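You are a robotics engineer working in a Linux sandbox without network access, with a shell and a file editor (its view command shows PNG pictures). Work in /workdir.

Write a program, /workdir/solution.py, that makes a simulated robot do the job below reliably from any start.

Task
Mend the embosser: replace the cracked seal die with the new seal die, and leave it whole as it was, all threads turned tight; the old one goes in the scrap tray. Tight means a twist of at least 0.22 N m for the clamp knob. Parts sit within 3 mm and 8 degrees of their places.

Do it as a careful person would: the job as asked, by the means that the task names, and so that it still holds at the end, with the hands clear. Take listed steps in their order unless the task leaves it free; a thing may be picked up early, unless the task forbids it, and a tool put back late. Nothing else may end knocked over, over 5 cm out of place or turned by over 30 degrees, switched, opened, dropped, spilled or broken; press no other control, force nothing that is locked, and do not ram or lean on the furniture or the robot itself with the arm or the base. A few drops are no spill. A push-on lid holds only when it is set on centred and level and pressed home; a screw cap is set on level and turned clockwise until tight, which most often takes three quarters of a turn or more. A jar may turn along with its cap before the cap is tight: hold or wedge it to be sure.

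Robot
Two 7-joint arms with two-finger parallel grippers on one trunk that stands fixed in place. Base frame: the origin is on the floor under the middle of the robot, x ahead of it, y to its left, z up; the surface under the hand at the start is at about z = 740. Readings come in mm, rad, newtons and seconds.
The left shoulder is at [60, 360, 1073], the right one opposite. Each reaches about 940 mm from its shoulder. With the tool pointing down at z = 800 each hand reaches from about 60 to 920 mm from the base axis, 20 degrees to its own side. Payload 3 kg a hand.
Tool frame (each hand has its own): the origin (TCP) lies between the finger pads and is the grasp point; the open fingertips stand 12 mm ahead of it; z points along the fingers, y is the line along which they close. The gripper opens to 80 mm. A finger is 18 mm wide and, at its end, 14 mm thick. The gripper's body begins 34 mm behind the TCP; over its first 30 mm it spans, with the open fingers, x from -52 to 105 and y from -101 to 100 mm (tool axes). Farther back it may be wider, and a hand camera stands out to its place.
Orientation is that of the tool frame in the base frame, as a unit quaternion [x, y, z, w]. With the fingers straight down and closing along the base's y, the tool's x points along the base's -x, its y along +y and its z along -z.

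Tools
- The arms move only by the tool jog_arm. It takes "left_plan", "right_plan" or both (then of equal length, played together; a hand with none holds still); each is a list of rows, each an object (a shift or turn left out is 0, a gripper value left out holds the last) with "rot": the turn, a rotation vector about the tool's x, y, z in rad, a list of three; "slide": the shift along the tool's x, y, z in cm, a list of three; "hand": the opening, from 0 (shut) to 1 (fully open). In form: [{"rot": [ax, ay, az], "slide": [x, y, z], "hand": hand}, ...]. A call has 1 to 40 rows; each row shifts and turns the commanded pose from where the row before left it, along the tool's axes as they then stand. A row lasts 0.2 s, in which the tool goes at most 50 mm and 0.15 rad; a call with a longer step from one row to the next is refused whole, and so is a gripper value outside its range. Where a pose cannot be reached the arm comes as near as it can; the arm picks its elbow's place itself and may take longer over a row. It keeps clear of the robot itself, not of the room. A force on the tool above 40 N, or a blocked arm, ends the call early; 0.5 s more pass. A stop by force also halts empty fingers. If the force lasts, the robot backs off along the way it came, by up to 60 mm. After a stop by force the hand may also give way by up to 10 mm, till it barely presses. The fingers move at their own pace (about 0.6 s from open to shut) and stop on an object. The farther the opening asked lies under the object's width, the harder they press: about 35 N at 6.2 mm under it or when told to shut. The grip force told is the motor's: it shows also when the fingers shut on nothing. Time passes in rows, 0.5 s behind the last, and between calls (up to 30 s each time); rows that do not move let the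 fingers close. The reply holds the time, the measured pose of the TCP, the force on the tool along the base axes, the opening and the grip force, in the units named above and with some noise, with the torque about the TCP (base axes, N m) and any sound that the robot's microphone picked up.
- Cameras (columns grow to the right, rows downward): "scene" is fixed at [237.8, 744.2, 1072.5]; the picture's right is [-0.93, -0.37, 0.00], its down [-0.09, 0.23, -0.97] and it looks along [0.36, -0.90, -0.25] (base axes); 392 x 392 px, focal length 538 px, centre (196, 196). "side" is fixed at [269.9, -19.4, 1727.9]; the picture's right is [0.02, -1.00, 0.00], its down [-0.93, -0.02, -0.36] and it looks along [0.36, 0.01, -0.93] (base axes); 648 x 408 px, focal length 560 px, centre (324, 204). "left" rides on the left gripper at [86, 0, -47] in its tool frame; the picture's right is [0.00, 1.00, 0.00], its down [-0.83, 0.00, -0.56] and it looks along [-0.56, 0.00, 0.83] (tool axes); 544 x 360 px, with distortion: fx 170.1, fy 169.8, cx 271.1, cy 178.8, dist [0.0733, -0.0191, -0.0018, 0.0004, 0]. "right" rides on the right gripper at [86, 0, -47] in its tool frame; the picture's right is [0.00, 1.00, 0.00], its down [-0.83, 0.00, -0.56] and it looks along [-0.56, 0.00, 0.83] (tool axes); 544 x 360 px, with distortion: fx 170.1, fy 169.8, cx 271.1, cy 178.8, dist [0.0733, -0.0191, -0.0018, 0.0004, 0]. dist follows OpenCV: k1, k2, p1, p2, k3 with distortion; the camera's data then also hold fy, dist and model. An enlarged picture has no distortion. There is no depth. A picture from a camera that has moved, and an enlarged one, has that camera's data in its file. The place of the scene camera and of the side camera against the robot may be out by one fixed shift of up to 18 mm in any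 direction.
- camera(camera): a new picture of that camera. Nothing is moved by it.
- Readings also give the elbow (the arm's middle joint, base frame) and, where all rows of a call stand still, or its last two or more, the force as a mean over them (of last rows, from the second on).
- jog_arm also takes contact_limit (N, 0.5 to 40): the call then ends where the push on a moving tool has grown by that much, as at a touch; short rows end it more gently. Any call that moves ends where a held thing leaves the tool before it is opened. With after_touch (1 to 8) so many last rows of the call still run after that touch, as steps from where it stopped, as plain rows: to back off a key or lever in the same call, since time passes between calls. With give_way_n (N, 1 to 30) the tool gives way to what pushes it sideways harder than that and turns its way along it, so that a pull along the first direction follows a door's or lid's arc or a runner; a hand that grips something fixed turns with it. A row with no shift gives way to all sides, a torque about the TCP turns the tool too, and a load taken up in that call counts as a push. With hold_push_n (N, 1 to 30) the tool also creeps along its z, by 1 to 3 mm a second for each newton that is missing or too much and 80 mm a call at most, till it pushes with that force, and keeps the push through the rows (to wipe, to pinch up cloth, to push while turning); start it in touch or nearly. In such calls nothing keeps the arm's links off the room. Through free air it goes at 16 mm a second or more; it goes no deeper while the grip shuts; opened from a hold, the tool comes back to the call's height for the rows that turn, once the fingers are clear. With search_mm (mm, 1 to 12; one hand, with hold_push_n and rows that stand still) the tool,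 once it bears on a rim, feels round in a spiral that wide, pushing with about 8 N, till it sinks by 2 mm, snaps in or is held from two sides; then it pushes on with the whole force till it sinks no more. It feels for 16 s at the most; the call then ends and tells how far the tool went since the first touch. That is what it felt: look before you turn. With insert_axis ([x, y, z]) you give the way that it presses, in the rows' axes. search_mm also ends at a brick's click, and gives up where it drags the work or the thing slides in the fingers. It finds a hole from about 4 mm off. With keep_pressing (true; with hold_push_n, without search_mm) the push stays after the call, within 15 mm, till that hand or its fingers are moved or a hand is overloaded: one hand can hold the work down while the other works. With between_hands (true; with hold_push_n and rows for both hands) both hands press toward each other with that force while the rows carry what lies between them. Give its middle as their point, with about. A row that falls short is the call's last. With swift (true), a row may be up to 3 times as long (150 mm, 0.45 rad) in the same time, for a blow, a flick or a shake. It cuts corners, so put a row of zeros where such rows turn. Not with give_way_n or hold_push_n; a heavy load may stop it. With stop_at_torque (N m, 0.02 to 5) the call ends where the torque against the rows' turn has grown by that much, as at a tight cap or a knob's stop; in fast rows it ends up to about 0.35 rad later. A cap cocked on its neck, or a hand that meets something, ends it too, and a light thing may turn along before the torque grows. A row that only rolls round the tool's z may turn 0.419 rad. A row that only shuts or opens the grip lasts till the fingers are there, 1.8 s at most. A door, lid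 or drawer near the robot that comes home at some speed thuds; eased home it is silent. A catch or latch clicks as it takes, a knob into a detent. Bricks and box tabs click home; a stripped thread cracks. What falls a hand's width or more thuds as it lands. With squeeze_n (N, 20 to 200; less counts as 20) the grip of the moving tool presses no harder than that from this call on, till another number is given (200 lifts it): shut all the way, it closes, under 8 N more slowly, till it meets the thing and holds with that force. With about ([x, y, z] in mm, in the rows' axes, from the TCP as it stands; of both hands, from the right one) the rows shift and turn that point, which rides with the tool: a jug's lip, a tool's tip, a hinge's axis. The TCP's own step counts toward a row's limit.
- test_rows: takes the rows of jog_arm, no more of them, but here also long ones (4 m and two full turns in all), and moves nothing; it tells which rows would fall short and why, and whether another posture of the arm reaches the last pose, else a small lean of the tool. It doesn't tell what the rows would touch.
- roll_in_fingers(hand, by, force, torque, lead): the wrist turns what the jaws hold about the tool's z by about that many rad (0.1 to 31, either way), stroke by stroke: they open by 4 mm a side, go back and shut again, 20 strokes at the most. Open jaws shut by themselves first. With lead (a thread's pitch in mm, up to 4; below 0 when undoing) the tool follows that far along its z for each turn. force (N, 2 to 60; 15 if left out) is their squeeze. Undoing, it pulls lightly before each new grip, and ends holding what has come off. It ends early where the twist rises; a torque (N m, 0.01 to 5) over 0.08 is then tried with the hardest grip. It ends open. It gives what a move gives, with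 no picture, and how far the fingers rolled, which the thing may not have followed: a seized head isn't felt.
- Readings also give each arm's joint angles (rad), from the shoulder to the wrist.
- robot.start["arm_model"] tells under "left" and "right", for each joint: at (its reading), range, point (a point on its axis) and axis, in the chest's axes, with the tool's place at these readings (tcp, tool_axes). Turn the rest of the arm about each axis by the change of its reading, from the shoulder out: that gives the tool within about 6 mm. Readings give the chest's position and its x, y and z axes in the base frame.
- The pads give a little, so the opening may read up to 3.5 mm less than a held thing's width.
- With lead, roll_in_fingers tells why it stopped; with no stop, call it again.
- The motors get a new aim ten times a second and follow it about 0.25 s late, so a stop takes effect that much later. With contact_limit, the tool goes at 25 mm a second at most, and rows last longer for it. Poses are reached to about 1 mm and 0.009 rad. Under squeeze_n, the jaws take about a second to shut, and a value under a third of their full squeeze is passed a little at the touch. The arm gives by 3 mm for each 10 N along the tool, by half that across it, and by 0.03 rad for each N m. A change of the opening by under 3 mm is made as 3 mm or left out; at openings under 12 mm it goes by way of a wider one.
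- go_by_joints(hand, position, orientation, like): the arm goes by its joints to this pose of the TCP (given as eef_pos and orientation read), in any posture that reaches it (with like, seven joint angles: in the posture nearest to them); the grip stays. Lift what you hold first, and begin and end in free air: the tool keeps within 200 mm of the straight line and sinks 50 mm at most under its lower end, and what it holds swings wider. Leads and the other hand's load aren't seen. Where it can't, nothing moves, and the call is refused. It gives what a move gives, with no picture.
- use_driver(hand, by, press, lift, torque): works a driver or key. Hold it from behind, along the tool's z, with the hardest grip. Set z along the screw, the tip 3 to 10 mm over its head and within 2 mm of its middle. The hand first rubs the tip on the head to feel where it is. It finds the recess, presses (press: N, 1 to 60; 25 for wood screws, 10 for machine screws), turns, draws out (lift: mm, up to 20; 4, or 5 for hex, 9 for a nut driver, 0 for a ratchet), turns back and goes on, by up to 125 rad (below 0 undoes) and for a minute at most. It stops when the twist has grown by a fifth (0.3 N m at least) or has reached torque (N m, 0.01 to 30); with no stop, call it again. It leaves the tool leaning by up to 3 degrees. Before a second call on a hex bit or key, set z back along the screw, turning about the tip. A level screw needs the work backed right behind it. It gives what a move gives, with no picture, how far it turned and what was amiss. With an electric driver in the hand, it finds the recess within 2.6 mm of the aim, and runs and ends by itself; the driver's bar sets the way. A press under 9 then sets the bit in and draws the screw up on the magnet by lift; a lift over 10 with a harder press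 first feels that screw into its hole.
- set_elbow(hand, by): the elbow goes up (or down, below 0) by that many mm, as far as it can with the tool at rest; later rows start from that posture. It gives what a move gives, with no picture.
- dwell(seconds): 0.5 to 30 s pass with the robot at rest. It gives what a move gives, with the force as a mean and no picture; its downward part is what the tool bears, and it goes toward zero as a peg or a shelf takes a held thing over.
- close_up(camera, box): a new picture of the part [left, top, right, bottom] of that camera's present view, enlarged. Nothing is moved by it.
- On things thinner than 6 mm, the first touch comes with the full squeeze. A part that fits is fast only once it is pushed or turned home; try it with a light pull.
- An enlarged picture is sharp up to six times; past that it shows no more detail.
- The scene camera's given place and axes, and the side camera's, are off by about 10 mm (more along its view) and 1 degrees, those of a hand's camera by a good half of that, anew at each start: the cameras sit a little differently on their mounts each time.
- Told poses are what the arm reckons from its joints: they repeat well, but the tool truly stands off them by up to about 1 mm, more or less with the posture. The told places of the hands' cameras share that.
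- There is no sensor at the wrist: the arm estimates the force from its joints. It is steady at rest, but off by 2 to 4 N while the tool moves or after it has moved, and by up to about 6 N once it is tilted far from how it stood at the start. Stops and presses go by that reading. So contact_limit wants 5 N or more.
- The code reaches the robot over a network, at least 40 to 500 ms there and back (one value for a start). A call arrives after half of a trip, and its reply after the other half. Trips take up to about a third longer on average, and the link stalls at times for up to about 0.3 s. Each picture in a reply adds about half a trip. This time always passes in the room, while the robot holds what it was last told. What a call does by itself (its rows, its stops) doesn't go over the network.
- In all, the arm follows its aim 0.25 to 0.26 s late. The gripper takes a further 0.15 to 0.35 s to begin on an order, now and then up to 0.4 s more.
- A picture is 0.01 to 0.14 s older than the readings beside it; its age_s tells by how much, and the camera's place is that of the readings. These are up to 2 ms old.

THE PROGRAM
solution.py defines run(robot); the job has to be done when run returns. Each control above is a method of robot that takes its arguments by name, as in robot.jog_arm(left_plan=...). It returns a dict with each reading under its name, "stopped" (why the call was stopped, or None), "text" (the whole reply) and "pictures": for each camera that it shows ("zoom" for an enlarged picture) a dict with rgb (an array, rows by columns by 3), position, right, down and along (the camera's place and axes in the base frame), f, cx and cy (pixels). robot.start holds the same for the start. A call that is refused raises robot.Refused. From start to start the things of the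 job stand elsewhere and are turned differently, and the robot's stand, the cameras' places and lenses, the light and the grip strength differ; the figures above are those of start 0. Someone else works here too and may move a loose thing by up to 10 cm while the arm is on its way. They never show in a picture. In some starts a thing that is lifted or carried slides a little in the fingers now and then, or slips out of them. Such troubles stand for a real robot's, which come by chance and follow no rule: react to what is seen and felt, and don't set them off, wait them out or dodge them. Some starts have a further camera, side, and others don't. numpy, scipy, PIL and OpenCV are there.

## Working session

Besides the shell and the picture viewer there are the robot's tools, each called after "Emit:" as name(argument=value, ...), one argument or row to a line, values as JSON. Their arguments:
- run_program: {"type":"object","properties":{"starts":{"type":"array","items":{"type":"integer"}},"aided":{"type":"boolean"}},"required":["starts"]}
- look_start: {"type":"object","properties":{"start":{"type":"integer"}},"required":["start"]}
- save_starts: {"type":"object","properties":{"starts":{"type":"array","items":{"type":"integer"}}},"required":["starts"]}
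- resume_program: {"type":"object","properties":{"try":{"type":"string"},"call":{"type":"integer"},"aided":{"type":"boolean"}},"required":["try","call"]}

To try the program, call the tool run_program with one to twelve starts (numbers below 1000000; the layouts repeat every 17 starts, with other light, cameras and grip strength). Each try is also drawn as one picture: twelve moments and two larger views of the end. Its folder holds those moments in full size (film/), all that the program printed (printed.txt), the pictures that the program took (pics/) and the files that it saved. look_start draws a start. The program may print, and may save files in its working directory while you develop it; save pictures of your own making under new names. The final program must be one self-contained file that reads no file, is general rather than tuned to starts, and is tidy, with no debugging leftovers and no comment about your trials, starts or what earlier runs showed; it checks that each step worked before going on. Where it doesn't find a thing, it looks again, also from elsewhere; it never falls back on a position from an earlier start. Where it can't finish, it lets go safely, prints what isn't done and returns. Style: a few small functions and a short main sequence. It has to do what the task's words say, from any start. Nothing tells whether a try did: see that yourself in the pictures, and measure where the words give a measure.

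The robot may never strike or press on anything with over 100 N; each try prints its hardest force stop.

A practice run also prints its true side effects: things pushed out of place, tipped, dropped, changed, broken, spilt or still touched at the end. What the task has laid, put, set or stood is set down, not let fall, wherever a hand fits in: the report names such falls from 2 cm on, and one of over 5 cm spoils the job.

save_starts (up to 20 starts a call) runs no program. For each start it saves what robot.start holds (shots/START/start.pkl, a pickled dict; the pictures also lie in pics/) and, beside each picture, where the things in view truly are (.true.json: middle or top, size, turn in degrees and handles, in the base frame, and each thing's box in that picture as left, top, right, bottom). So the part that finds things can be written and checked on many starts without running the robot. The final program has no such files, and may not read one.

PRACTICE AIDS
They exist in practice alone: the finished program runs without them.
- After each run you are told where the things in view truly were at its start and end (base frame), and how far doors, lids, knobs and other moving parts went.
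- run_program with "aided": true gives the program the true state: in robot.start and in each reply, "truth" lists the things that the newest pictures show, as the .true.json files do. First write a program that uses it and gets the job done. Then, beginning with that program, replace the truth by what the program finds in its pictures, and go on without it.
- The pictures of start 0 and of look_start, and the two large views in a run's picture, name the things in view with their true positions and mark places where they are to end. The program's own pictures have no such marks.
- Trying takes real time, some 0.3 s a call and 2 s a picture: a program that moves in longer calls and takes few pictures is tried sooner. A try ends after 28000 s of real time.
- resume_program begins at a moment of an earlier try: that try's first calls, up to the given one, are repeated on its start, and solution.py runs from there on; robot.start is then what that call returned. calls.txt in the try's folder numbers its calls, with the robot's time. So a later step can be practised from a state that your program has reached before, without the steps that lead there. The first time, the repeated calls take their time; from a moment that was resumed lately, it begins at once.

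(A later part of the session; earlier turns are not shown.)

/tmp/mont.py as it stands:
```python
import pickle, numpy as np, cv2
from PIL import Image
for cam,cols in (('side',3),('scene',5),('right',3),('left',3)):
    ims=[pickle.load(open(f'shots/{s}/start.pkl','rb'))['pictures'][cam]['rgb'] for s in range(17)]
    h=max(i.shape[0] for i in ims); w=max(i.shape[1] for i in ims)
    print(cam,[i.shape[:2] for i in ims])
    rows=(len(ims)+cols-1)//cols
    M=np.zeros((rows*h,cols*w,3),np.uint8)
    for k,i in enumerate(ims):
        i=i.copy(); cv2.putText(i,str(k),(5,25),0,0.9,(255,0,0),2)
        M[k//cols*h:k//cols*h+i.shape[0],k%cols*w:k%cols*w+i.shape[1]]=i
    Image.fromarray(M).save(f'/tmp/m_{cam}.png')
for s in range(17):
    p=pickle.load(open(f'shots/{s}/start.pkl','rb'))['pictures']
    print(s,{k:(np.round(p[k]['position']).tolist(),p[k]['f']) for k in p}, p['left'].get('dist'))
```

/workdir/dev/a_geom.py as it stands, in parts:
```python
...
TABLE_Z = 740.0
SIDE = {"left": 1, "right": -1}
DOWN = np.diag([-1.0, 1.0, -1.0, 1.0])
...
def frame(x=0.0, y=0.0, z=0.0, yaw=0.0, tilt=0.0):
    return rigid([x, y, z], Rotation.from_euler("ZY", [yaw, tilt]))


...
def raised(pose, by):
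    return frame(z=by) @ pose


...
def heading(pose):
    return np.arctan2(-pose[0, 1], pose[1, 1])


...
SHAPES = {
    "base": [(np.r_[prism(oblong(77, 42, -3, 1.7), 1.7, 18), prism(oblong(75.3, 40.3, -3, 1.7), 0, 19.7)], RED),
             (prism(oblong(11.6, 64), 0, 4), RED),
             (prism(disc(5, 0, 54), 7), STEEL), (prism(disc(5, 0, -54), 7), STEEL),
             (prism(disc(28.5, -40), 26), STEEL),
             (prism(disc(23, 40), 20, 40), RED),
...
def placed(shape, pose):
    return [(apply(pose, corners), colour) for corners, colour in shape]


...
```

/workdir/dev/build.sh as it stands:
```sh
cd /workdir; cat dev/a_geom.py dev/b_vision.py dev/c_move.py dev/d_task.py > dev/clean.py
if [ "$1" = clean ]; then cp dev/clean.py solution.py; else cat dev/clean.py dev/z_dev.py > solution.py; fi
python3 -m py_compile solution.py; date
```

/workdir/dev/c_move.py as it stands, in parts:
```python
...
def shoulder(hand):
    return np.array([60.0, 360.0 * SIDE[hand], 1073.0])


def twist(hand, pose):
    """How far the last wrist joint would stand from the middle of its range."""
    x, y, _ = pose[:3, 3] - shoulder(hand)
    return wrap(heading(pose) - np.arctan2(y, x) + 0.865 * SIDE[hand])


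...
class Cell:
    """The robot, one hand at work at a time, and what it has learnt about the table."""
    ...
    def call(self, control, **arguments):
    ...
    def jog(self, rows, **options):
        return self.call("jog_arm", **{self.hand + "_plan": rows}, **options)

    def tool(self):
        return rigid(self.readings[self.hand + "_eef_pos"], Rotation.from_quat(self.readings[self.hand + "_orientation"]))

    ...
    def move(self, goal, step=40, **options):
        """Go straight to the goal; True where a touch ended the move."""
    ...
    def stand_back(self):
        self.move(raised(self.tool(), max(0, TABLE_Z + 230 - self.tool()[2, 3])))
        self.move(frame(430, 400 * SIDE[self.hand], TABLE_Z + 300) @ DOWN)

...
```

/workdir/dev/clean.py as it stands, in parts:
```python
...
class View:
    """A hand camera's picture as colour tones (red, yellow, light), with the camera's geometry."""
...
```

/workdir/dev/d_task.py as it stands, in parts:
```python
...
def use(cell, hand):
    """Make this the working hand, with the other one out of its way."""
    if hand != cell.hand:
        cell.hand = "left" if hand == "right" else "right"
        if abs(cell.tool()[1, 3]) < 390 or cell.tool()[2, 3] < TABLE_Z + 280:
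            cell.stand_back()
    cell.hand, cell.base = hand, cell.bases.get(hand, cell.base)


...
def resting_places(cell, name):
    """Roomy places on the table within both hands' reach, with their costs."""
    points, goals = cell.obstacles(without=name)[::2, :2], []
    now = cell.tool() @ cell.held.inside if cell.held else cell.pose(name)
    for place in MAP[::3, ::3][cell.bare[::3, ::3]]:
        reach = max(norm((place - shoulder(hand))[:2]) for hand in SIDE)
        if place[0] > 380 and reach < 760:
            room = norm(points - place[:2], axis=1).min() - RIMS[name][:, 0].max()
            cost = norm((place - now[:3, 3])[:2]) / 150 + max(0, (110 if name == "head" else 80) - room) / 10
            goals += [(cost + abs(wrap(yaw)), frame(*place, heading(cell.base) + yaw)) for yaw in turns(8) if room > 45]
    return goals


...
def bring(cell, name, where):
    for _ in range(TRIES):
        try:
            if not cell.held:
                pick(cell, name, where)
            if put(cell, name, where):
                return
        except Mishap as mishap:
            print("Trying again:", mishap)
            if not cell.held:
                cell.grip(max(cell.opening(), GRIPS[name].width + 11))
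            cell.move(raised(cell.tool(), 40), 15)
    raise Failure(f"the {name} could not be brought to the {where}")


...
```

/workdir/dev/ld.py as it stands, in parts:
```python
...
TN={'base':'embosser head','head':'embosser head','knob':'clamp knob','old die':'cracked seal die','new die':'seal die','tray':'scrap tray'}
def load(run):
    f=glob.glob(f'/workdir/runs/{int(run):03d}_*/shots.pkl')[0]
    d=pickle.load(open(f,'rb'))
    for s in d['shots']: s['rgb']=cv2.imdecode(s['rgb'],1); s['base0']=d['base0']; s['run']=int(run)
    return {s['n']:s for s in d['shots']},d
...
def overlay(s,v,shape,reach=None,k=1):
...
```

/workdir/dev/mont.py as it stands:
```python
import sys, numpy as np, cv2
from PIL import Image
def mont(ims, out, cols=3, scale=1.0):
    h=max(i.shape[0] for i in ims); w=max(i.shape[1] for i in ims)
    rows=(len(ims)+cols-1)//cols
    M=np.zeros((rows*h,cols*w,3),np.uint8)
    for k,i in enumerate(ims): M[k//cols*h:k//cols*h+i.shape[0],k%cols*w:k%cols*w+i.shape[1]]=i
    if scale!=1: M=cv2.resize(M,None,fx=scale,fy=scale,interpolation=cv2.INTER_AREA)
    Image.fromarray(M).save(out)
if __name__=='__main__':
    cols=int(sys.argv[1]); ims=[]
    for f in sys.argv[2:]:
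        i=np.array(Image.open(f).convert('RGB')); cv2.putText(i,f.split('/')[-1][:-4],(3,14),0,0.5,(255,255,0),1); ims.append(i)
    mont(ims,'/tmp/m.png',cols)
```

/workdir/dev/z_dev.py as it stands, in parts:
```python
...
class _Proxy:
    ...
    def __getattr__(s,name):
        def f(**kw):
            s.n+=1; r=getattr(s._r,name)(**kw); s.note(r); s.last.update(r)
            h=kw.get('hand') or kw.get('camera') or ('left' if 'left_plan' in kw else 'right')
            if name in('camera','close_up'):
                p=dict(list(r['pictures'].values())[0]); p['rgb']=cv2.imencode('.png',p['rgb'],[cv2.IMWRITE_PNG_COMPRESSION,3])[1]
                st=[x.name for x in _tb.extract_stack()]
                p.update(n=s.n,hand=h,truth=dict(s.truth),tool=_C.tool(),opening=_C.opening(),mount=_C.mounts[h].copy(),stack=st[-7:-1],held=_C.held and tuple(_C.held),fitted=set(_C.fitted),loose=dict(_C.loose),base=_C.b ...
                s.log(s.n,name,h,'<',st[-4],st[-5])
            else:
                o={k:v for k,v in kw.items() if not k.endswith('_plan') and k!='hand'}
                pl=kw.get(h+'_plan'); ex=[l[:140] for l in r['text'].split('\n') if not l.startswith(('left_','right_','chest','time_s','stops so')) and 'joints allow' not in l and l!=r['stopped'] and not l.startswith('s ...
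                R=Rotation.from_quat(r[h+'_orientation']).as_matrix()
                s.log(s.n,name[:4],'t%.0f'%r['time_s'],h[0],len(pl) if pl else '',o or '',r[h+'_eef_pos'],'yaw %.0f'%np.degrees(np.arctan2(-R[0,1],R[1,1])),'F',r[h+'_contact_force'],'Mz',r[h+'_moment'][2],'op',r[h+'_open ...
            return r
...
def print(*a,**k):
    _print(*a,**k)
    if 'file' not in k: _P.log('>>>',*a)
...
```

```bash
cd /workdir; python3 - <<'E'
import pickle,pprint
s=pickle.load(open('shots/4/start.pkl','rb'))
for h in ('left','right'):
    m=s['arm_model'][h]
    for k,v in m.items():
        if isinstance(v,list) and isinstance(v[0],dict):
            for j in v: print(j)
        else: print(k,v)
E
grep -v '^  File\|^    [a-z~]' runs/015_start4/log.txt | sed -n '1,200p' | cut -c1-260 | sed -n '45,75p'
```

```text
at [0.32201, -0.17139, 0.10804, 2.36091, 0.02269, 0.95155, 0.41539]
range [[-2.86234, 2.86234], [-1.72788, 1.72788], [-2.86234, 2.86234], [0.10472, 3.03687], [-2.86234, 2.86234], [-0.57596, 3.12414], [-3.64774, 2.07694]]
point [[60.0, 360.0, 0.0], [60.0, 360.0, 0.0], [8.9, 377.1, 311.4], [82.7, 343.0, 325.4], [411.8, 195.9, 169.5], [411.8, 195.9, 169.5], [492.3, 160.4, 62.5]]
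axis [[0.0, 0.0, -1.0], [0.3165, 0.9486, 0.0], [0.1618, -0.054, -0.9853], [0.4154, 0.9095, 0.0184], [-0.7449, 0.3285, 0.5807], [0.4034, 0.915, -0.0001], [0.0003, 0.0, 1.0]]
slides [False, False, False, False, False, False, False]
tcp [492.3, 160.4, -37.5]
tool_axes [[-1.0, -0.0002, 0.0003], [-0.0002, 1.0, 0.0], [-0.0003, 0.0, -1.0]]
at [0.08063, -0.32777, 0.07819, 2.30471, 0.02723, 1.16466, 0.14259]
range [[-2.86234, 2.86234], [-1.72788, 1.72788], [-2.86234, 2.86234], [0.10472, 3.03687], [-2.86234, 2.86234], [-0.57596, 3.12414], [-3.64774, 2.07694]]
point [[60.0, -360.0, 0.0], [60.0, -360.0, 0.0], [-41.4, -368.2, 299.2], [35.7, -355.5, 325.7], [416.7, -298.0, 249.4], [416.7, -298.0, 249.4], [503.7, -285.4, 142.3]]
axis [[0.0, 0.0, 1.0], [-0.0806, 0.9967, 0.0], [-0.3208, -0.0259, 0.9468], [-0.1541, 0.9877, -0.0252], [0.9088, 0.1317, -0.3958], [-0.1435, 0.9897, -0.0002], [-0.0007, -0.0003, -1.0]]
slides [False, False, False, False, False, False, False]
tcp [503.6, -285.4, 42.3]
tool_axes [[-1.0, -0.0015, 0.0007], [-0.0015, 1.0, -0.0003], [-0.0007, -0.0003, -1.0]]
31 jog_ t231 r 1  [499.7, -10.2, 819.9] yaw 22 F [-1.3, 0.7, -1.4] Mz -0.02 op 38.6 0.1  
32 jog_ t232 r 2  [500.1, -10.3, 892.2] yaw 22 F [-0.4, 0.5, -1.4] Mz -0.06 op 38.6 0.1  
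33 jog_ t234 r 5  [636.8, -149.1, 891.2] yaw -0 F [-3.4, -1.4, -1.4] Mz -0.04 op 38.6 0.0  
34 jog_ t234 r 1  [636.1, -150.2, 882.1] yaw -1 F [-2.3, -0.9, 3.1] Mz 0.2 op 38.6 0.1  
35 jog_ t235 r 3  [635.0, -149.6, 843.9] yaw -1 F [-0.7, -0.2, 2.6] Mz 0.1 op 38.6 0.0  
36 jog_ t237 r 6 {'contact_limit': 7} [635.4, -149.9, 821.3] yaw -0 F [0.7, 0.5, 0.1] Mz -0.01 op 38.6 0.1  
37 jog_ t238 r 1  [635.5, -150.0, 821.4] yaw -0 F [3.4, -0.5, 0.7] Mz 0.08 op 28.0 41.1  
38 jog_ t242 r 13  [635.7, -149.6, 896.9] yaw -0 F [-1.1, 0.9, -5.9] Mz -0.09 op 28.0 40.9  
39 close_up right < inspect_load g
   load [0.54] EXPECT head at [ 630.  -149.   855.5] ypr [-0.5  0.   0.2] ERR [-0.   1.   0.5] -0.5 tilt 1 
        FIT head at [ 630.1 -148.2  856.3] ypr [ 0.8 -1.2 -0.4] ERR [0.1 1.8 1.3] 0.8 tilt 1
   route head table -> table right grasp yaw 0 tilt 0 goal [ 440. -280.  740.] -1 0.0s
40 jog_ t242 r 1  [635.8, -149.8, 906.8] yaw -0 F [-0.6, 0.4, -5.2] Mz -0.17 op 28.0 41.6  
41 jog_ t245 r 10  [445.5, -279.4, 908.0] yaw -0 F [0.2, 1.1, -5.9] Mz -0.04 op 28.0 40.9  
42 jog_ t247 r 5  [445.6, -281.3, 801.8] yaw -0 F [-1.1, 0.8, -5.2] Mz 0.0 op 28.0 41.6  
43 close_up right < inspect_load g
   load [0.58] EXPECT head at [ 440.1 -280.9  760.4] ypr [-0.5 -0.2 -0.1] ERR [0.1 0.1 1.4] -0.5 tilt 1 
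        FIT head at [ 440.  -280.5  761.1] ypr [ 0.3 -1.4 -0.7] ERR [-0.   0.5  2.1] 0.2 tilt 1
44 jog_ t248 r 2  [445.6, -280.9, 786.4] yaw -0 F [-1.1, -0.9, -2.6] Mz 0.06 op 28.0 40.9  
45 jog_ t249 r 4 {'contact_limit': 6} [445.3, -280.0, 782.7] yaw -0 F [-1.7, 0.4, -4.5] Mz 0.01 op 28.0 41.1 n row 4 (right hand): the force on the tool changed by as much as was asked 
46 jog_ t250 r 1  [445.7, -280.0, 782.7] yaw -0 F [-1.5, 0.8, -0.6] Mz 0.0 op 38.9 0.1  
47 jog_ t252 r 5  [444.8, -279.9, 842.8] yaw -0 F [-0.5, 1.1, -0.7] Mz -0.07 op 38.9 0.1  
   route old die tray -> tray right grasp yaw -0 tilt 0 goal [619. 130. 744.] -30 0.2s
48 jog_ t253 r 1  [445.7, -279.4, 867.0] yaw -0 F [-0.3, -1.8, -0.8] Mz -0.15 op 38.9 0.1  
49 jog_ t258 r 12  [608.7, 53.3, 865.8] yaw -0 F [-1.8, -1.9, -0.6] Mz -0.04 op 38.9 0.0  ['right hand out of reach, approached as far as the arm can: row 10 (row 10: joint 1 at its end (1 is at the shoulder); short by 8.0 mm and 0.']
>>> Trying again: the arm stopped short of its goal
50 jog_ t260 r 1  [608.6, 53.5, 867.2] yaw -0 F [-1.9, -0.1, -1.5] Mz -0.06 op 52.1 0.0  
51 jog_ t261 r 3  [608.4, 53.8, 906.7] yaw -0 F [-0.4, -0.1, -1.3] Mz 0.01 op 52.1 0.0  
   route old die tray -> tray right grasp yaw -0 tilt 0 goal [619. 130. 744.] -30 0.2s
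52 jog_ t262 r 3  [608.3, 53.9, 906.7] yaw -0 F [-0.3, 0.0, -1.1] Mz 0.0 op 52.1 0.0  ['right hand out of reach, approached as far as the arm can: row 1 (row 1: joint 1 at its end (1 is at the shoulder); short by 28.0 mm and 0.0']
>>> Trying again: the arm stopped short of its goal
```

```bash
cd /workdir; cat dev/a_geom.py dev/b_vision.py dev/c_move.py > solution.py; cat >> solution.py <<'E'

def run(robot):
    c=Cell(robot); c.hand='left'; c.stand_back(); c.hand='right'
    def show(tag,r=None):
        print(tag,'t%.1f'%c.readings['time_s'],np.round(c.tool()[:3,3]),'yaw %.0f'%np.degrees(heading(c.tool())),np.round(c.readings['right_joint angles'],2),np.round(c.readings['right_elbow']))
    show('start')
    P=[(660,-80,910,-1.0),(500,-10,910,0.4),(636,-150,910,0),(445,-280,910,0),(445,-280,790,0),(445,-280,880,0),(500,-170,880,0),(560,-60,880,0),(600,40,880,0),(640,130,880,0)]
    for x,y,z,a in P:
        try: c.move(frame(x,y,z,a)@DOWN)
        except Mishap as m: print(m)
        show('cart')
    c.move(raised(c.tool(),60))
    for x,y,z,a in [(640,130,950,0)]+P[:4]+P[5:]+[(430,-400,1040,0),(700,0,900,2.9),(600,-300,900,-1.5)]:
        g=frame(x,y,z,a)@DOWN; az=np.arctan2(y+360,x-60)
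        like=[az,0.3,0,1.8,0,1.2,float(twist('right',g))*-1-0.785]
        try:
            r=c.call('go_by_joints',hand='right',position=g[:3,3].tolist(),orientation=Rotation.from_matrix(g[:3,:3]).as_quat().tolist(),like=like)
            print([l[:200] for l in r['text'].split('\n') if not l.startswith(('left_','right_','chest','time_s'))],np.round(like,2))
        except robot.Refused as e: print('REF',e)
        show('joint')
    r=robot.test_rows(right_plan=[{'slide':[-40,0,0]}]); print(r['text'],list(r))
E
```

```text
(no output)
```

Emit:
run_program(
  starts=[4],
  aided=true,
)

```text
start 4: the program ran to its end; ended at 54 s after 27 calls; force stops 0; side effects: none; picture: runs/016_start4/film.png
truly, at the start (base frame, mm): seal die middle [690.0, -242.0, 748.0], turned 44.0 degrees; embosser head middle [630.0, -150.0, 806.0], turned -90.0 degrees; clamp knob middle [670.0, -150.0, 842.0], turned -90.0 degrees; cracked seal die middle [592.0, -150.0, 768.0], turned -90.0 degrees; scrap tray top [625.0, 130.0, 744.0], turned -90.0 degrees; scrap tray middle [625.0, 130.0, 754.0], turned -90.0 degrees; embosser plunger middle [590.0, -150.0, 815.0], slid to -0.0 (shut 0.0, open 4.0)
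truly, at the end (base frame, mm): seal die middle [690.0, -242.0, 748.0], turned 44.0 degrees; embosser head middle [630.0, -150.0, 806.0], turned -90.0 degrees; clamp knob middle [670.0, -150.0, 842.0], turned -90.0 degrees; cracked seal die middle [592.0, -150.0, 768.0], turned -90.0 degrees; scrap tray top [625.0, 130.0, 744.0], turned -90.0 degrees; embosser plunger middle [590.0, -150.0, 815.0], slid to -0.0 (shut 0.0, open 4.0); leaflet middle [906.0, -220.0, 873.0], turned -92.0 degrees; scrap tray middle [625.0, 130.0, 754.0], turned -90.0 degrees
truly, parts that move: embosser plunger slides from 0 (shut) to 4 (open) mm: -0 at the start, -0 to -0 on the way, -0 at the end
0.02  0.25  0.17  2.72 -0.2   0.19  0.35] [ 216. -349. 1360.]
cart t15.8 [ 445. -279.  880.] yaw -0 [-0.08 -0.07  0.29  2.75  0.04  0.47  0.18] [ 117. -341. 1394.]
cart t17.9 [ 499. -171.  880.] yaw 0 [ 0.03  0.14  0.37  2.48 -0.1   0.54  0.47] [ 180. -327. 1375.]
cart t19.4 [561. -60. 880.] yaw -0 [ 0.15  0.41  0.39  2.09 -0.24  0.69  0.7 ] [ 248. -299. 1333.]
cart t20.6 [599.  40. 880.] yaw 0 [ 0.32  0.63  0.36  1.71 -0.29  0.85  0.81] [ 287. -253. 1282.]
cart t21.9 [640. 130. 880.] yaw 0 [ 0.48  0.92  0.34  1.2  -0.3   1.06  0.84] [ 312. -198. 1203.]
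[] [0.7  0.3  0.   1.8  0.   1.2  0.78]
joint t25.3 [640. 130. 950.] yaw 0 [ 0.75  0.81 -0.07  1.16  0.06  1.17  0.67] [ 273. -170. 1231.]
[] [0.44 0.3  0.   1.8  0.   1.2  1.52]
joint t27.0 [661. -80. 910.] yaw -58 [ 0.69  0.54 -0.28  1.76  0.19  0.87  1.32] [ 253. -231. 1303.]
[] [0.67 0.3  0.   1.8  0.   1.2  0.35]
joint t29.4 [500. -10. 910.] yaw 23 [ 1.08  0.29 -0.41  2.17  0.17  0.7   0.15] [ 166. -232. 1354.]
[] [0.35 0.3  0.   1.8  0.   1.2  0.43]
joint t30.7 [ 637. -150.  910.] yaw 0 [ 0.73  0.42 -0.4   1.97  0.23  0.79  0.2 ] [ 230. -251. 1330.]
[] [0.2  0.3  0.   1.8  0.   1.2  0.28]
joint t32.7 [ 445. -280.  909.] yaw -0 [ 0.08 -0.16  0.13  2.74  0.04  0.56  0.18] [  89. -347. 1398.]
[] [0.2  0.3  0.   1.8  0.   1.2  0.28]
joint t33.7 [ 445. -280.  880.] yaw -0 [ 0.07 -0.07  0.14  2.75  0.02  0.46  0.19] [ 119. -344. 1394.]
[] [0.41 0.3  0.   1.8  0.   1.2  0.49]
joint t35.3 [ 500. -170.  880.] yaw -0 [ 0.47  0.14 -0.06  2.47  0.01  0.54  0.4 ] [ 173. -308. 1375.]
[] [0.54 0.3  0.   1.8  0.   1.2  0.62]
joint t36.9 [560. -59. 880.] yaw -0 [ 0.07  0.42  0.48  2.09 -0.3   0.7   0.74] [ 253. -308. 1331.]
[] [0.64 0.3  0.   1.8  0.   1.2  0.72]
joint t39.0 [600.  39. 880.] yaw -0 [ 0.38  0.62  0.3   1.72 -0.23  0.84  0.78] [ 282. -246. 1284.]
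[] [0.7  0.3  0.   1.8  0.   1.2  0.78]
joint t40.6 [640. 130. 880.] yaw 0 [ 0.72  0.89 -0.03  1.2   0.03  1.05  0.69] [ 285. -165. 1208.]
[] [-0.11  0.3   0.    1.8   0.    1.2  -0.03]
joint t44.5 [ 430. -400. 1040.] yaw -0 [-0.5  -0.55  0.38  2.66  0.23  1.01 -0.29] [ -11. -287. 1383.]
[] [ 0.51  0.3   0.    1.8   0.    1.2  -2.31]
joint t48.1 [700.   0. 900.] yaw 166 [ 0.48  0.77  0.04  1.37 -0.03  1.   -2.37] [ 305. -227. 1244.]
[] [0.11 0.3  0.   1.8  0.   1.2  1.69]
joint t54.0 [ 600. -300.  900.] yaw -86 [ 0.62  0.28 -0.51  2.24  0.22  0.67  1.46] [ 210. -302. 1358.]
every row is in reach ['stopped', 'text', 'every row is in reach', 'truth', 'pictures']
```

```bash
cd /workdir; head -8 runs/016_start4/printed.txt; sed -n 1,45p runs/015_start4/log.txt | cut -c1-200
```

```text
start t3.3 [ 504. -286. 1115.] yaw 0 [ 0.08 -0.33  0.08  2.31  0.03  1.16  0.14] [  36. -356. 1399.]
cart t5.6 [659. -79. 909.] yaw -57 [ 0.29  0.53  0.17  1.76 -0.11  0.86  1.51] [ 277. -281. 1304.]
cart t8.5 [500. -11. 911.] yaw 23 [ 0.21  0.3   0.47  2.17 -0.2   0.72  0.39] [ 211. -290. 1354.]
cart t10.9 [ 634. -151.  910.] yaw -0 [ 0.08  0.41  0.29  1.97 -0.16  0.78  0.46] [ 255. -321. 1332.]
cart t12.7 [ 445. -279.  910.] yaw -0 [-0.04 -0.17  0.26  2.74  0.08  0.55  0.15] [  86. -340. 1398.]
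cart t14.6 [ 445. -281.  790.] yaw -0 [-0.02  0.25  0.17  2.72 -0.2   0.19  0.35] [ 216. -349. 1360.]
cart t15.8 [ 445. -279.  880.] yaw -0 [-0.08 -0.07  0.29  2.75  0.04  0.47  0.18] [ 117. -341. 1394.]
cart t17.9 [ 499. -171.  880.] yaw 0 [ 0.03  0.14  0.37  2.48 -0.1   0.54  0.47] [ 180. -327. 1375.]
1 camera left < survey run
   spot base True [0.84] base at [ 631.3 -145.2  740. ] ypr [0. 0. 0.] ERR [1.3 4.8 0. ] 0.0 tilt 0 0.5s
   spot new die False [0.44]  0.0s
   spot tray True [0.91] tray at [618.8 130.5 740. ] ypr [0. 0. 0.] ERR [-6.2  0.5  0. ] 0.0 tilt 0 0.4s
2 camera right < survey run
   spot new die True [0.93] new die at [ 687.2 -247.5  740. ] ypr [-45.   0.   0.] ERR [-4.6 -3.7  0. ] -179.0 tilt 0 0.0s
   route knob table -> table right grasp yaw 22 tilt 0 goal [500. -10. 740.] -0 0.0s
3 jog_ t4 r 8  [662.2, -192.2, 1115.3] yaw -57 F [-2.1, -0.2, 1.2] Mz -0.08 op 80.1 0.0  
4 jog_ t5 r 6  [661.3, -192.0, 900.0] yaw -57 F [0.0, 0.8, 0.9] Mz -0.01 op 80.1 0.1  
5 close_up right < calibrate g
6 jog_ t8 r 8  [628.0, -145.9, 899.6] yaw 0 F [-0.1, -2.4, 0.5] Mz 0.03 op 80.1 0.0  
7 close_up right < calibrate g
8 jog_ t10 r 11  [635.7, -119.2, 900.0] yaw 80 F [-1.1, 0.0, 1.5] Mz -0.09 op 80.1 0.0  
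9 close_up right < calibrate g
10 jog_ t13 r 11  [664.1, -152.7, 899.5] yaw 166 F [-2.0, -0.2, 1.0] Mz 0.0 op 80.1 0.1  
11 close_up right < calibrate g
   calibrate right [0.25, 0.25, 0.25, 0.65] base at [ 629.8 -149.6  740. ] ypr [-0.5 -0.  -0. ] ERR [-0.2  0.4 -0. ] -0.5 tilt 0 [-0.8  3.8 -4.2] [0.07 0.4  0.84] 1.8s
   route knob table -> table right grasp yaw 22 tilt 0 goal [500. -10. 740.] -1 0.0s
12 jog_ t16 r 1  [664.2, -152.6, 899.4] yaw 166 F [-1.8, 0.3, 0.1] Mz 0.01 op 47.0 0.0  
13 jog_ t20 r 18  [670.2, -149.8, 899.7] yaw 22 F [0.4, -1.2, -0.3] Mz 0.03 op 47.0 0.0  
14 jog_ t21 r 1  [669.7, -150.1, 884.4] yaw 22 F [-2.3, 1.0, -0.7] Mz 0.03 op 47.0 0.2  
15 jog_ t22 r 1  [669.4, -150.1, 870.7] yaw 22 F [-3.0, 1.1, -0.2] Mz 0.09 op 47.0 0.1  
16 jog_ t24 r 6 {'contact_limit': 7} [669.6, -150.5, 849.1] yaw 22 F [-0.2, 2.7, -0.2] Mz 0.19 op 47.0 0.2  
17 roll t86 r  {'by': -31, 'lead': -1.25, 'force': 30} [669.7, -150.0, 851.7] yaw -118 F [-1.4, 0.2, -1.5] Mz 0.05 op 53.8 0.1  ['fingers rolled: -13.282', 'strokes: 6']
18 roll t151 r  {'by': -31, 'lead': -1.25, 'force': 30} [670.0, -150.0, 854.1] yaw -118 F [0.6, 1.7, 0.6] Mz -0.08 op 53.8 0.0  ['fingers rolled: -12.566', 'strokes: 5']
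19 roll t213 r  {'by': -31, 'lead': -1.25, 'force': 30} [670.2, -150.3, 863.6] yaw -117 F [-1.2, -0.6, -1.6] Mz -0.1 op 34.7 24.4 it has come off its thread and is still held ['fingers rolled: -12.566
20 jog_ t214 r 1  [670.2, -150.3, 863.5] yaw -117 F [-1.2, -0.6, -1.5] Mz -0.11 op 34.7 40.4  
21 jog_ t216 r 4  [670.2, -150.1, 883.1] yaw -117 F [-2.2, -0.3, -2.4] Mz -0.03 op 34.7 40.4  
22 close_up right < inspect_load g
   load [0.72] EXPECT knob at [ 670.1 -150.3  864.2] ypr [-140.    -0.7    0.3] ERR [ 0.1 -0.3  1.2] 0.0 tilt 1 
        FIT knob at [ 672.2 -148.5  864.4] ypr [-1.408e+02  3.800e+00  1.000e-01] ERR [2.2 1.5 1.4] -0.8 tilt 1
   route knob table -> table right grasp yaw 23 tilt 0 goal [500. -10. 740.] -1 0.0s
23 jog_ t217 r 1  [670.4, -150.3, 893.2] yaw -117 F [-1.2, -0.1, -0.4] Mz -0.03 op 34.7 40.3  
24 jog_ t223 r 28  [499.5, -9.4, 893.0] yaw 22 F [-0.9, -0.5, -1.1] Mz 0.01 op 34.7 40.3  
25 jog_ t225 r 5  [500.7, -9.7, 779.8] yaw 22 F [-0.5, 1.1, -0.4] Mz -0.05 op 34.7 40.0  
26 close_up right < inspect_load g
   load [0.82] EXPECT knob at [500.8  -9.8 760.9] ypr [-0.7 -0.2 -0.2] ERR [-0.2  0.2  1.9] 0.3 tilt 1 
        FIT knob at [500.3  -9.6 759.5] ypr [-0.6  1.5 -1.3] ERR [-0.7  0.4  0.5] 0.4 tilt 1
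27 jog_ t226 r 2  [500.3, -11.1, 763.8] yaw 22 F [-1.4, -0.4, 1.3] Mz -0.07 op 34.7 40.0  
28 jog_ t227 r 3 {'contact_limit': 6} [500.1, -10.2, 760.4] yaw 22 F [-0.4, 0.3, 1.5] Mz -0.07 op 34.7 40.4 n row 3 (right hand): the force on the tool changed by as much as was asked 
29 jog_ t228 r 1  [500.0, -10.2, 760.3] yaw 22 F [-0.4, 0.2, 1.4] Mz -0.07 op 46.5 0.1  
30 jog_ t230 r 5  [499.7, -10.2, 820.0] yaw 22 F [-1.1, 0.6, -1.4] Mz -0.01 op 46.5 0.0  
   route head table -> table right grasp yaw -0 tilt 0 goal [ 440. -280.  740.] -1 0.0s
   route head table -> table right grasp yaw -0 tilt 0 goal [ 440. -280.  740.] -1 0.0s
31 jog_ t231 r 1  [499.7, -10.2, 819.9] yaw 22 F [-1.3, 0.7, -1.4] Mz -0.02 op 38.6 0.1  
```

```bash
cd /workdir; python3 - <<'E'
p='dev/z_dev.py'; s=open(p).read()
s=s.replace("""'op',r[h+'_opening'],r[h+'_grip_force'],""","""'op',r[h+'_opening'],r[h+'_grip_force'],'q',*['%.1f'%r[h+'_joint angles'][i] for i in (0,1,2,6)],""")
open(p,'w').write(s)
p='dev/d_task.py'; s=open(p).read()
s=s.replace('''    if hand != cell.hand:
        cell.hand = "left" if hand == "right" else "right"
        if abs(cell.tool()[1, 3]) < 390 or cell.tool()[2, 3] < TABLE_Z + 280:
            cell.stand_back()
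''','''    cell.hand = "left" if hand == "right" else "right"
    if abs(cell.tool()[1, 3]) < 450:
        cell.stand_back()
''')
s=s.replace('''            cell.move(raised(cell.tool(), 40), 15)
''','''            cell.jog([{"slide": [0, 0, -1]}] * 4)
''')
s=s.replace("""        reach = max(norm((place - shoulder(hand))[:2]) for hand in SIDE)
        if place[0] > 380 and reach < 760:""","""        if all(480 < norm((place - shoulder(hand))[:2]) < 770 for hand in SIDE):""")
open(p,'w').write(s)
p='dev/c_move.py'; s=open(p).read()
s=s.replace("frame(430, 400 * SIDE[self.hand], TABLE_Z + 300)","frame(560, 500 * SIDE[self.hand], TABLE_Z + 240)")
open(p,'w').write(s)
E
bash dev/build.sh
```

```text
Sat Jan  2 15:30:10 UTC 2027
```

Emit:
run_program(
  starts=[0,3,4],
  aided=true,
)

```text
start 0: the program ran to its end; ended at 252 s after 45 calls; force stops 0; side effects: none; picture: runs/017_start0/film.png
truly, at the start (base frame, mm): seal die middle [587.0, -179.0, 748.0], turned 122.0 degrees; embosser head middle [630.0, -50.0, 806.0], turned -90.0 degrees; clamp knob middle [670.0, -50.0, 842.0], turned -90.0 degrees; cracked seal die middle [592.0, -50.0, 768.0], turned -90.0 degrees; scrap tray top [625.0, 230.0, 744.0], turned -90.0 degrees; scrap tray middle [625.0, 230.0, 754.0], turned -90.0 degrees; embosser plunger middle [590.0, -50.0, 815.0], slid to -0.0 (shut 0.0, open 4.0); leaflet middle [938.0, -167.0, 873.0], turned -89.0 degrees
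truly, at the end (base frame, mm): seal die middle [587.0, -179.0, 748.0], turned 122.0 degrees; embosser head middle [630.0, -50.0, 806.0], turned -90.0 degrees; clamp knob middle [500.0, 80.0, 752.0], turned -90.0 degrees; cracked seal die middle [592.0, -50.0, 768.0], turned -90.0 degrees; scrap tray top [625.0, 230.0, 744.0], turned -90.0 degrees; embosser plunger middle [590.0, -50.0, 815.0], slid to -0.0 (shut 0.0, open 4.0); scrap tray middle [625.0, 230.0, 754.0], turned -90.0 degrees
truly, parts that move: embosser plunger slides from 0 (shut) to 4 (open) mm: -0 at the start, -0 to -0 on the way, -0 at the end
Trying again: the head cannot be reached
Trying again: the head cannot be reached
Trying again: the head cannot be reached
Trying again: the head cannot be reached
Trying again: the head cannot be reached
Trying again: the head cannot be reached
Traceback (most recent call last):
  File "solution.py", line 845, in run
    try: _run(_P)
         ~~~~^^^^
  File "solution.py", line 775, in run
    bring(cell, name, where)
    ~~~~~^^^^^^^^^^^^^^^^^^^
  File "solution.py", line 764, in bring
    raise Failure(f"the {name} could not be brought to the {where}")
<run_path>.Failure: the head could not be brought to the table

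start 3: the program ran to its end; ended at 362 s after 176 calls; force stops 0; side effects: em die old is still touched; picture: runs/017_start3/film.png
truly, at the start (base frame, mm): seal die middle [613.0, 100.0, 748.0], turned -98.0 degrees; embosser head middle [680.0, 0.0, 806.0], turned -90.0 degrees; clamp knob middle [720.0, 0.0, 842.0], turned -90.0 degrees; cracked seal die middle [642.0, 0.0, 768.0], turned -90.0 degrees; scrap tray top [675.0, 280.0, 744.0], turned -90.0 degrees; embosser plunger middle [640.0, 0.0, 815.0], slid to -0.0 (shut 0.0, open 4.0); scrap tray middle [675.0, 280.0, 754.0], turned -90.0 degrees
truly, at the end (base frame, mm): seal die middle [613.0, 100.0, 748.0], turned -98.0 degrees; embosser head middle [500.0, -101.0, 766.0], turned -90.0 degrees; clamp knob middle [619.0, -160.0, 752.0], turned 90.0 degrees; cracked seal die middle [699.0, 265.0, 896.0], turned -124.0 degrees; scrap tray top [675.0, 280.0, 744.0], turned -90.0 degrees; scrap tray middle [675.0, 280.0, 754.0], turned -90.0 degrees; leaflet middle [907.0, -1.0, 873.0], turned -97.0 degrees
truly, parts that move: embosser plunger slides from 0 (shut) to 4 (open) mm: -0 at the start, -0 to -0 on the way, -0 at the end
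Trying again: the tray could not be measured
Trying again: the tray could not be measured
Trying again: the tray could not be measured
Trying again: the tray could not be measured
Trying again: the tray could not be measured
Trying again: the tray could not be measured
Traceback (most recent call last):
  File "solution.py", line 845, in run
    try: _run(_P)
         ~~~~^^^^
  File "solution.py", line 775, in run
    bring(cell, name, where)
    ~~~~~^^^^^^^^^^^^^^^^^^^
  File "solution.py", line 764, in bring
    raise Failure(f"the {name} could not be brought to the {where}")
<run_path>.Failure: the old die could not be brought to the tray

start 4: the program ran to its end; ended at 240 s after 43 calls; force stops 0; side effects: none; picture: runs/017_start4/film.png
truly, at the start (base frame, mm): seal die middle [690.0, -242.0, 748.0], turned 44.0 degrees; embosser head middle [630.0, -150.0, 806.0], turned -90.0 degrees; clamp knob middle [670.0, -150.0, 842.0], turned -90.0 degrees; cracked seal die middle [592.0, -150.0, 768.0], turned -90.0 degrees; scrap tray top [625.0, 130.0, 744.0], turned -90.0 degrees; scrap tray middle [625.0, 130.0, 754.0], turned -90.0 degrees; embosser plunger middle [590.0, -150.0, 815.0], slid to -0.0 (shut 0.0, open 4.0)
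truly, at the end (base frame, mm): seal die middle [690.0, -242.0, 748.0], turned 44.0 degrees; embosser head middle [630.0, -150.0, 806.0], turned -90.0 degrees; clamp knob middle [501.0, -10.0, 752.0], turned 90.0 degrees; cracked seal die middle [592.0, -150.0, 768.0], turned -90.0 degrees; scrap tray top [625.0, 130.0, 744.0], turned -90.0 degrees; embosser plunger middle [590.0, -150.0, 815.0], slid to -0.0 (shut 0.0, open 4.0); scrap tray middle [625.0, 130.0, 754.0], turned -90.0 degrees
truly, parts that move: embosser plunger slides from 0 (shut) to 4 (open) mm: -0 at the start, -0 to -0 on the way, -0 at the end
Trying again: the head cannot be reached
Trying again: the head cannot be reached
Trying again: the head cannot be reached
Trying again: the head cannot be reached
Trying again: the head cannot be reached
Trying again: the head cannot be reached
Traceback (most recent call last):
  File "solution.py", line 845, in run
    try: _run(_P)
         ~~~~^^^^
  File "solution.py", line 775, in run
    bring(cell, name, where)
    ~~~~~^^^^^^^^^^^^^^^^^^^
  File "solution.py", line 764, in bring
    raise Failure(f"the {name} could not be brought to the {where}")
<run_path>.Failure: the head could not be brought to the table
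```

```bash
cd /workdir; grep -v '^  File\|^    [a-z~]' runs/017_start3/log.txt | cut -c1-210 | sed -n '18,32p;58,130p'
```

```text
   calibrate right [0.15, 0.15, 0.15, 0.66] base at [ 6.802e+02 -4.000e-01  7.400e+02] ypr [-0.4 -0.  -0. ] ERR [ 0.2 -0.4  0. ] -0.4 tilt 0 [ 4.9 -4.9  0.8] [-0.42 -0.06  0.76] 1.8s
   route knob table -> table right grasp yaw 22 tilt 0 goal [ 620. -160.  740.] -0 0.0s
14 jog_ t20 r 1  [717.4, -5.2, 900.2] yaw 166 F [1.5, 0.9, 0.0] Mz -0.1 op 46.9 0.2 q 0.0 0.9 0.7 -2.1  
15 jog_ t24 r 18  [720.1, -0.7, 899.9] yaw 22 F [1.5, 1.3, -1.0] Mz -0.24 op 46.9 0.1 q 0.3 0.8 0.3 0.2  
16 jog_ t25 r 1  [720.1, -0.7, 884.4] yaw 22 F [1.3, 2.0, -0.2] Mz -0.14 op 46.9 0.0 q 0.3 0.9 0.3 0.2  
17 jog_ t26 r 1  [720.6, -0.4, 871.4] yaw 22 F [1.6, 0.3, -0.7] Mz -0.21 op 46.9 0.1 q 0.3 0.9 0.3 0.2  
18 jog_ t28 r 6 {'contact_limit': 7} [719.5, -1.2, 848.8] yaw 22 F [1.1, 2.3, 0.8] Mz -0.21 op 46.9 0.2 q 0.3 0.9 0.3 0.2  
19 roll t96 r  {'by': -31, 'lead': -1.25, 'force': 30} [720.3, -0.4, 852.5] yaw -117 F [-0.3, 1.0, 0.5] Mz -0.18 op 53.7 0.1 q 0.1 1.0 0.7 -3.4  ['fingers rolled: -16.406', 'strokes: 6']
20 roll t172 r  {'by': -31, 'lead': -1.25, 'force': 30} [720.2, -0.2, 855.5] yaw -128 F [-0.2, 2.8, 0.9] Mz -0.15 op 53.7 0.0 q 0.1 1.0 0.6 -3.3  ['fingers rolled: -15.533', 'strokes: 6']
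21 roll t204 r  {'by': -31, 'lead': -1.25, 'force': 30} [719.2, -0.7, 862.1] yaw -128 F [1.7, 1.8, -0.9] Mz -0.19 op 34.7 33.7 q 0.1 1.0 0.6 -3.3 it has come off its thread and is still held ['fingers rolled: -
22 jog_ t205 r 1  [719.2, -0.7, 862.0] yaw -128 F [1.7, 1.9, -1.0] Mz -0.18 op 34.7 33.1 q 0.1 1.0 0.6 -3.3  
23 jog_ t206 r 4  [719.3, -1.4, 882.4] yaw -128 F [2.0, 3.0, 0.1] Mz -0.21 op 34.7 32.8 q 0.1 1.0 0.7 -3.3  
24 close_up right < inspect_load g
   load [0.82] EXPECT knob at [719.3  -1.3 863.5] ypr [-150.     0.3   -0.3] ERR [-0.7 -1.3  0.5] -0.0 tilt 0 
        FIT knob at [722.5   1.2 864.6] ypr [-149.1    5.1   -0.3] ERR [2.5 1.2 1.6] 0.9 tilt 0
42 jog_ t236 r 9  [505.8, -99.5, 907.7] yaw -0 F [2.3, 1.6, -3.2] Mz -0.2 op 28.1 32.8 q 0.5 0.2 0.1 0.6  
43 jog_ t237 r 5  [507.3, -99.5, 801.8] yaw -0 F [2.3, 3.0, -4.9] Mz -0.14 op 28.1 33.2 q 0.5 0.4 0.0 0.6  
44 close_up right < inspect_load g
   load [0.64] EXPECT head at [500.7 -99.5 759.5] ypr [-0.7 -0.   0. ] ERR [ 0.7 -0.5  0.5] -0.7 tilt 1 
        FIT head at [501.7 -99.2 760.6] ypr [-0.4 -1.8 -0.3] ERR [ 1.7 -0.2  1.6] -0.4 tilt 1
45 jog_ t239 r 2  [505.7, -100.2, 788.5] yaw -0 F [2.4, 1.6, -3.3] Mz -0.09 op 28.1 32.7 q 0.5 0.4 0.0 0.6  
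46 jog_ t240 r 4 {'contact_limit': 6} [506.9, -100.7, 782.8] yaw 0 F [3.8, 1.2, -5.4] Mz 0.0 op 28.1 33.1 q 0.5 0.5 0.0 0.6 n row 4 (right hand): the force on the tool changed by as much as was asked 
47 jog_ t241 r 1  [506.6, -99.9, 782.9] yaw 0 F [4.2, 0.6, -1.3] Mz -0.08 op 38.9 0.0 q 0.5 0.5 0.0 0.6  
48 jog_ t243 r 5  [506.6, -100.6, 842.6] yaw 0 F [0.8, 1.5, -1.7] Mz -0.1 op 38.9 0.0 q 0.5 0.3 0.1 0.6  
   route old die tray -> tray left grasp yaw -0 tilt 0 goal [676. 275. 744.] -30 0.2s
49 jog_ t244 r 4  [507.4, -100.4, 969.8] yaw 0 F [0.2, 2.3, -0.6] Mz -0.04 op 38.9 0.1 q 0.5 0.0 0.1 0.5  
50 jog_ t248 r 11  [557.3, -500.6, 979.4] yaw -0 F [1.3, 2.8, -0.3] Mz -0.05 op 38.9 0.1 q 0.0 0.0 -0.3 -0.3  
51 jog_ t251 l 12  [711.1, 46.8, 980.4] yaw 57 F [-2.6, 0.1, -1.1] Mz -0.12 op 80.1 0.1 q 0.4 0.6 0.0 1.5  
52 jog_ t252 l 3  [710.7, 46.9, 900.4] yaw 57 F [-2.3, -0.4, 0.6] Mz -0.08 op 80.1 0.1 q 0.4 0.7 0.0 1.5  
53 close_up left < calibrate g
54 jog_ t255 l 8  [676.0, -0.4, 900.1] yaw -0 F [-3.8, 0.2, 0.5] Mz -0.18 op 80.1 0.0 q 0.4 0.7 0.2 0.6  
55 close_up left < calibrate g
56 jog_ t258 l 10  [684.4, -25.8, 899.5] yaw -80 F [-2.3, -0.7, -0.1] Mz -0.19 op 80.1 0.2 q 0.2 0.8 0.4 -0.7  
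57 close_up left < calibrate g
58 jog_ t261 l 11  [713.3, 7.7, 900.2] yaw -166 F [-1.6, 0.5, 0.9] Mz -0.09 op 80.1 0.0 q 0.0 0.9 0.7 -2.1  
59 close_up left < calibrate g
   calibrate left [0.14, 0.13, 0.13, 0.72] base at [680.4  -0.9 740. ] ypr [ 0.2 -0.  -0. ] ERR [ 0.4 -0.9  0. ] 0.2 tilt 0 [  1.    1.5 -15.5] [ 0.04 -0.07  0.04] 1.2s
60 jog_ t264 l 7  [650.3, 268.6, 900.7] yaw -166 F [-2.7, -1.4, -0.8] Mz -0.19 op 80.1 0.1 q -0.6 0.5 0.8 -2.4  
61 jog_ t265 l 1  [649.4, 268.0, 866.8] yaw -166 F [-1.8, -0.1, -0.4] Mz -0.06 op 80.1 0.0 q -0.5 0.6 0.7 -2.4  
62 camera left < locate pick
   spot tray True [0.77] tray at [675.7 279.  740. ] ypr [0. 0. 0.] ERR [ 0.7 -1.   0. ] 0.0 tilt 0 0.4s
63 close_up left < measure g
   measure False [0.58, 0.59, 0.57] tray at [675.7 279.  740. ] ypr [0. 0. 0.] ERR [ 0.7 -1.   0. ] 0.0 tilt 0 0.2s
64 jog_ t267 l 1  [651.0, 273.4, 868.7] yaw -166 F [-2.9, -1.2, -0.5] Mz -0.1 op 80.1 0.2 q -0.5 0.6 0.7 -2.4  
65 camera left < locate pick
   spot tray True [0.77] tray at [676.1 279.5 740. ] ypr [0. 0. 0.] ERR [ 1.1 -0.5  0. ] 0.0 tilt 0 0.4s
66 close_up left < measure g
   measure True [0.61, 0.61, 0.61] tray at [676. 280. 740.] ypr [ 0.1  0.  -0. ] ERR [ 1. -0.  0.] 0.1 tilt 0 0.2s
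   route old die tray -> tray left grasp yaw -0 tilt 0 goal [676. 280. 744.] -30 0.1s
67 jog_ t270 l 1  [651.0, 273.5, 868.6] yaw -166 F [-3.1, -1.1, -0.4] Mz -0.1 op 52.0 0.1 q -0.5 0.6 0.7 -2.4  
68 jog_ t274 l 21  [640.8, -1.6, 867.9] yaw 0 F [-2.3, -0.4, 0.1] Mz -0.15 op 52.0 0.0 q 0.4 0.7 0.2 0.7  
69 jog_ t275 l 2  [640.3, -1.2, 813.4] yaw 0 F [-2.3, -0.3, -0.5] Mz -0.03 op 52.0 0.2 q 0.4 0.8 0.2 0.7  
70 jog_ t276 l 1  [640.2, -1.3, 801.9] yaw 0 F [-3.2, -0.9, -0.5] Mz 0.02 op 52.0 0.0 q 0.4 0.8 0.2 0.7  
71 jog_ t278 l 6 {'contact_limit': 7} [640.1, -0.7, 778.8] yaw -0 F [-2.3, 0.7, -0.2] Mz -0.07 op 52.0 0.0 q 0.4 0.8 0.2 0.7  
72 jog_ t280 l 1  [640.2, -0.5, 778.9] yaw 0 F [-2.9, 1.0, 0.3] Mz -0.08 op 41.1 33.1 q 0.4 0.8 0.2 0.7  
73 jog_ t282 l 4  [640.1, -0.1, 798.1] yaw 0 F [-2.5, 0.8, -2.7] Mz -0.39 op 41.1 32.7 q 0.4 0.8 0.2 0.7  
74 close_up left < inspect_load g
   load [0.97] EXPECT old die at [ 6.403e+02 -5.000e-01  7.792e+02] ypr [ 0.3 -0.   0.1] ERR [ 0.8 -0.5  0.2] 0.3 tilt 0 
        FIT old die at [6.410e+02 5.000e-01 7.797e+02] ypr [-0.1  1.2 -0.7] ERR [1.5 0.5 0.7] -0.1 tilt 0
   route old die tray -> tray left grasp yaw -0 tilt 0 goal [676. 280. 744.] -30 0.0s
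75 jog_ t283 l 1  [639.8, -0.1, 807.0] yaw 0 F [-2.5, -0.2, -2.8] Mz -0.17 op 41.0 32.0 q 0.4 0.8 0.2 0.7  
76 jog_ t286 l 12  [676.3, 280.4, 807.2] yaw -30 F [-2.9, -0.9, -1.0] Mz -0.19 op 41.0 32.7 q -0.1 0.6 0.3 -0.2  
77 close_up left < measure g
   measure False [0.58] tray at [676. 280. 740.] ypr [ 0.1  0.  -0. ] ERR [ 1. -0.  0.] 0.1 tilt 0 0.1s
78 jog_ t287 l 3  [675.7, 280.6, 867.7] yaw -30 F [-1.7, 0.3, -2.9] Mz -0.19 op 41.0 31.9 q -0.1 0.5 0.3 -0.3  
79 jog_ t288 l 2  [698.6, 267.2, 868.5] yaw -30 F [-3.3, -0.4, -3.0] Mz -0.24 op 41.0 32.1 q -0.1 0.6 0.3 -0.2  
80 camera left < locate put
   spot tray True [0.92] tray at [675.7 279.3 740. ] ypr [0. 0. 0.] ERR [ 0.7 -0.7  0. ] 0.0 tilt 0 0.3s
81 close_up left < measure g
   measure False [0.56, 0.57, 0.56] tray at [675.7 279.3 740. ] ypr [0. 0. 0.] ERR [ 0.7 -0.7  0. ] 0.0 tilt 0 0.2s
82 jog_ t290 l 1  [698.0, 266.3, 867.6] yaw -30 F [-3.1, -1.1, -1.6] Mz -0.18 op 41.0 32.5 q -0.1 0.6 0.3 -0.2  
83 camera left < locate put
   spot tray True [0.92] tray at [675.8 279.1 740. ] ypr [0. 0. 0.] ERR [ 0.8 -0.9  0. ] 0.0 tilt 0 0.2s
84 close_up left < measure g
   measure False [0.56, 0.56, 0.57] tray at [675.8 279.1 740. ] ypr [0. 0. 0.] ERR [ 0.8 -0.9  0. ] 0.0 tilt 0 0.1s
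85 jog_ t292 l 1  [698.9, 265.5, 868.6] yaw -30 F [-3.3, -0.3, -2.2] Mz -0.23 op 41.0 32.3 q -0.1 0.6 0.3 -0.2  
86 camera left < locate put
   spot tray True [0.92] tray at [675.6 279.1 740. ] ypr [0. 0. 0.] ERR [ 0.6 -0.9  0. ] 0.0 tilt 0 0.2s
87 close_up left < measure g
   measure False [0.56, 0.56, 0.56] tray at [675.6 279.1 740. ] ypr [0. 0. 0.] ERR [ 0.6 -0.9  0. ] 0.0 tilt 0 0.2s
88 jog_ t294 l 1  [698.0, 266.3, 867.8] yaw -30 F [-2.9, -0.8, -1.9] Mz -0.19 op 41.0 32.1 q -0.1 0.6 0.3 -0.2  
89 camera left < locate put
   spot tray True [0.92] tray at [675.6 279.4 740. ] ypr [0. 0. 0.] ERR [ 0.6 -0.6  0. ] 0.0 tilt 0 0.2s
90 close_up left < measure g
   measure False [0.57, 0.56, 0.56] tray at [675.6 279.4 740. ] ypr [0. 0. 0.] ERR [ 0.6 -0.6  0. ] 0.0 tilt 0 0.1s
>>> Trying again: the tray could not be measured
91 jog_ t296 l 4  [697.8, 266.6, 908.2] yaw -30 F [-2.0, -0.5, -2.5] Mz -0.38 op 41.0 31.8 q -0.2 0.5 0.3 -0.2  
   route old die tray -> tray left grasp yaw -0 tilt 0 goal [676. 279. 744.] -30 0.1s
```

```bash
cd /workdir; python3 - <<'E'
p='dev/ld.py'; s=open(p).read()
s=s.replace("""def load(run):
    f=glob.glob(f'/workdir/runs/{int(run):03d}_*/shots.pkl')[0]""","""def load(run):
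    run,_,st=str(run).partition('_')
    f=glob.glob(f'/workdir/runs/{int(run):03d}_start{st or "*"}/shots.pkl')[0]""")
s=s.replace("s['run']=int(run)","s['run']=run+'_'+st")
open(p,'w').write(s)
E
cat > dev/t_ov.py <<'E'
from ld import *
S,_=load('17_3'); ims=[]
for n in (63,77,81,74):
    s=S[n]; v=View(s,s['mount'])
    name='tray' if n!=74 else 'old die'
    p=s['loose'][name] if n!=74 else s['tool']@s['held'][1]
    ims.append(overlay(s,v,placed(SHAPES[name],p),3,1.5))
mont(ims,'/tmp/m.png',2)
E
python3 dev/t_ov.py
```

```text
(no output)
```

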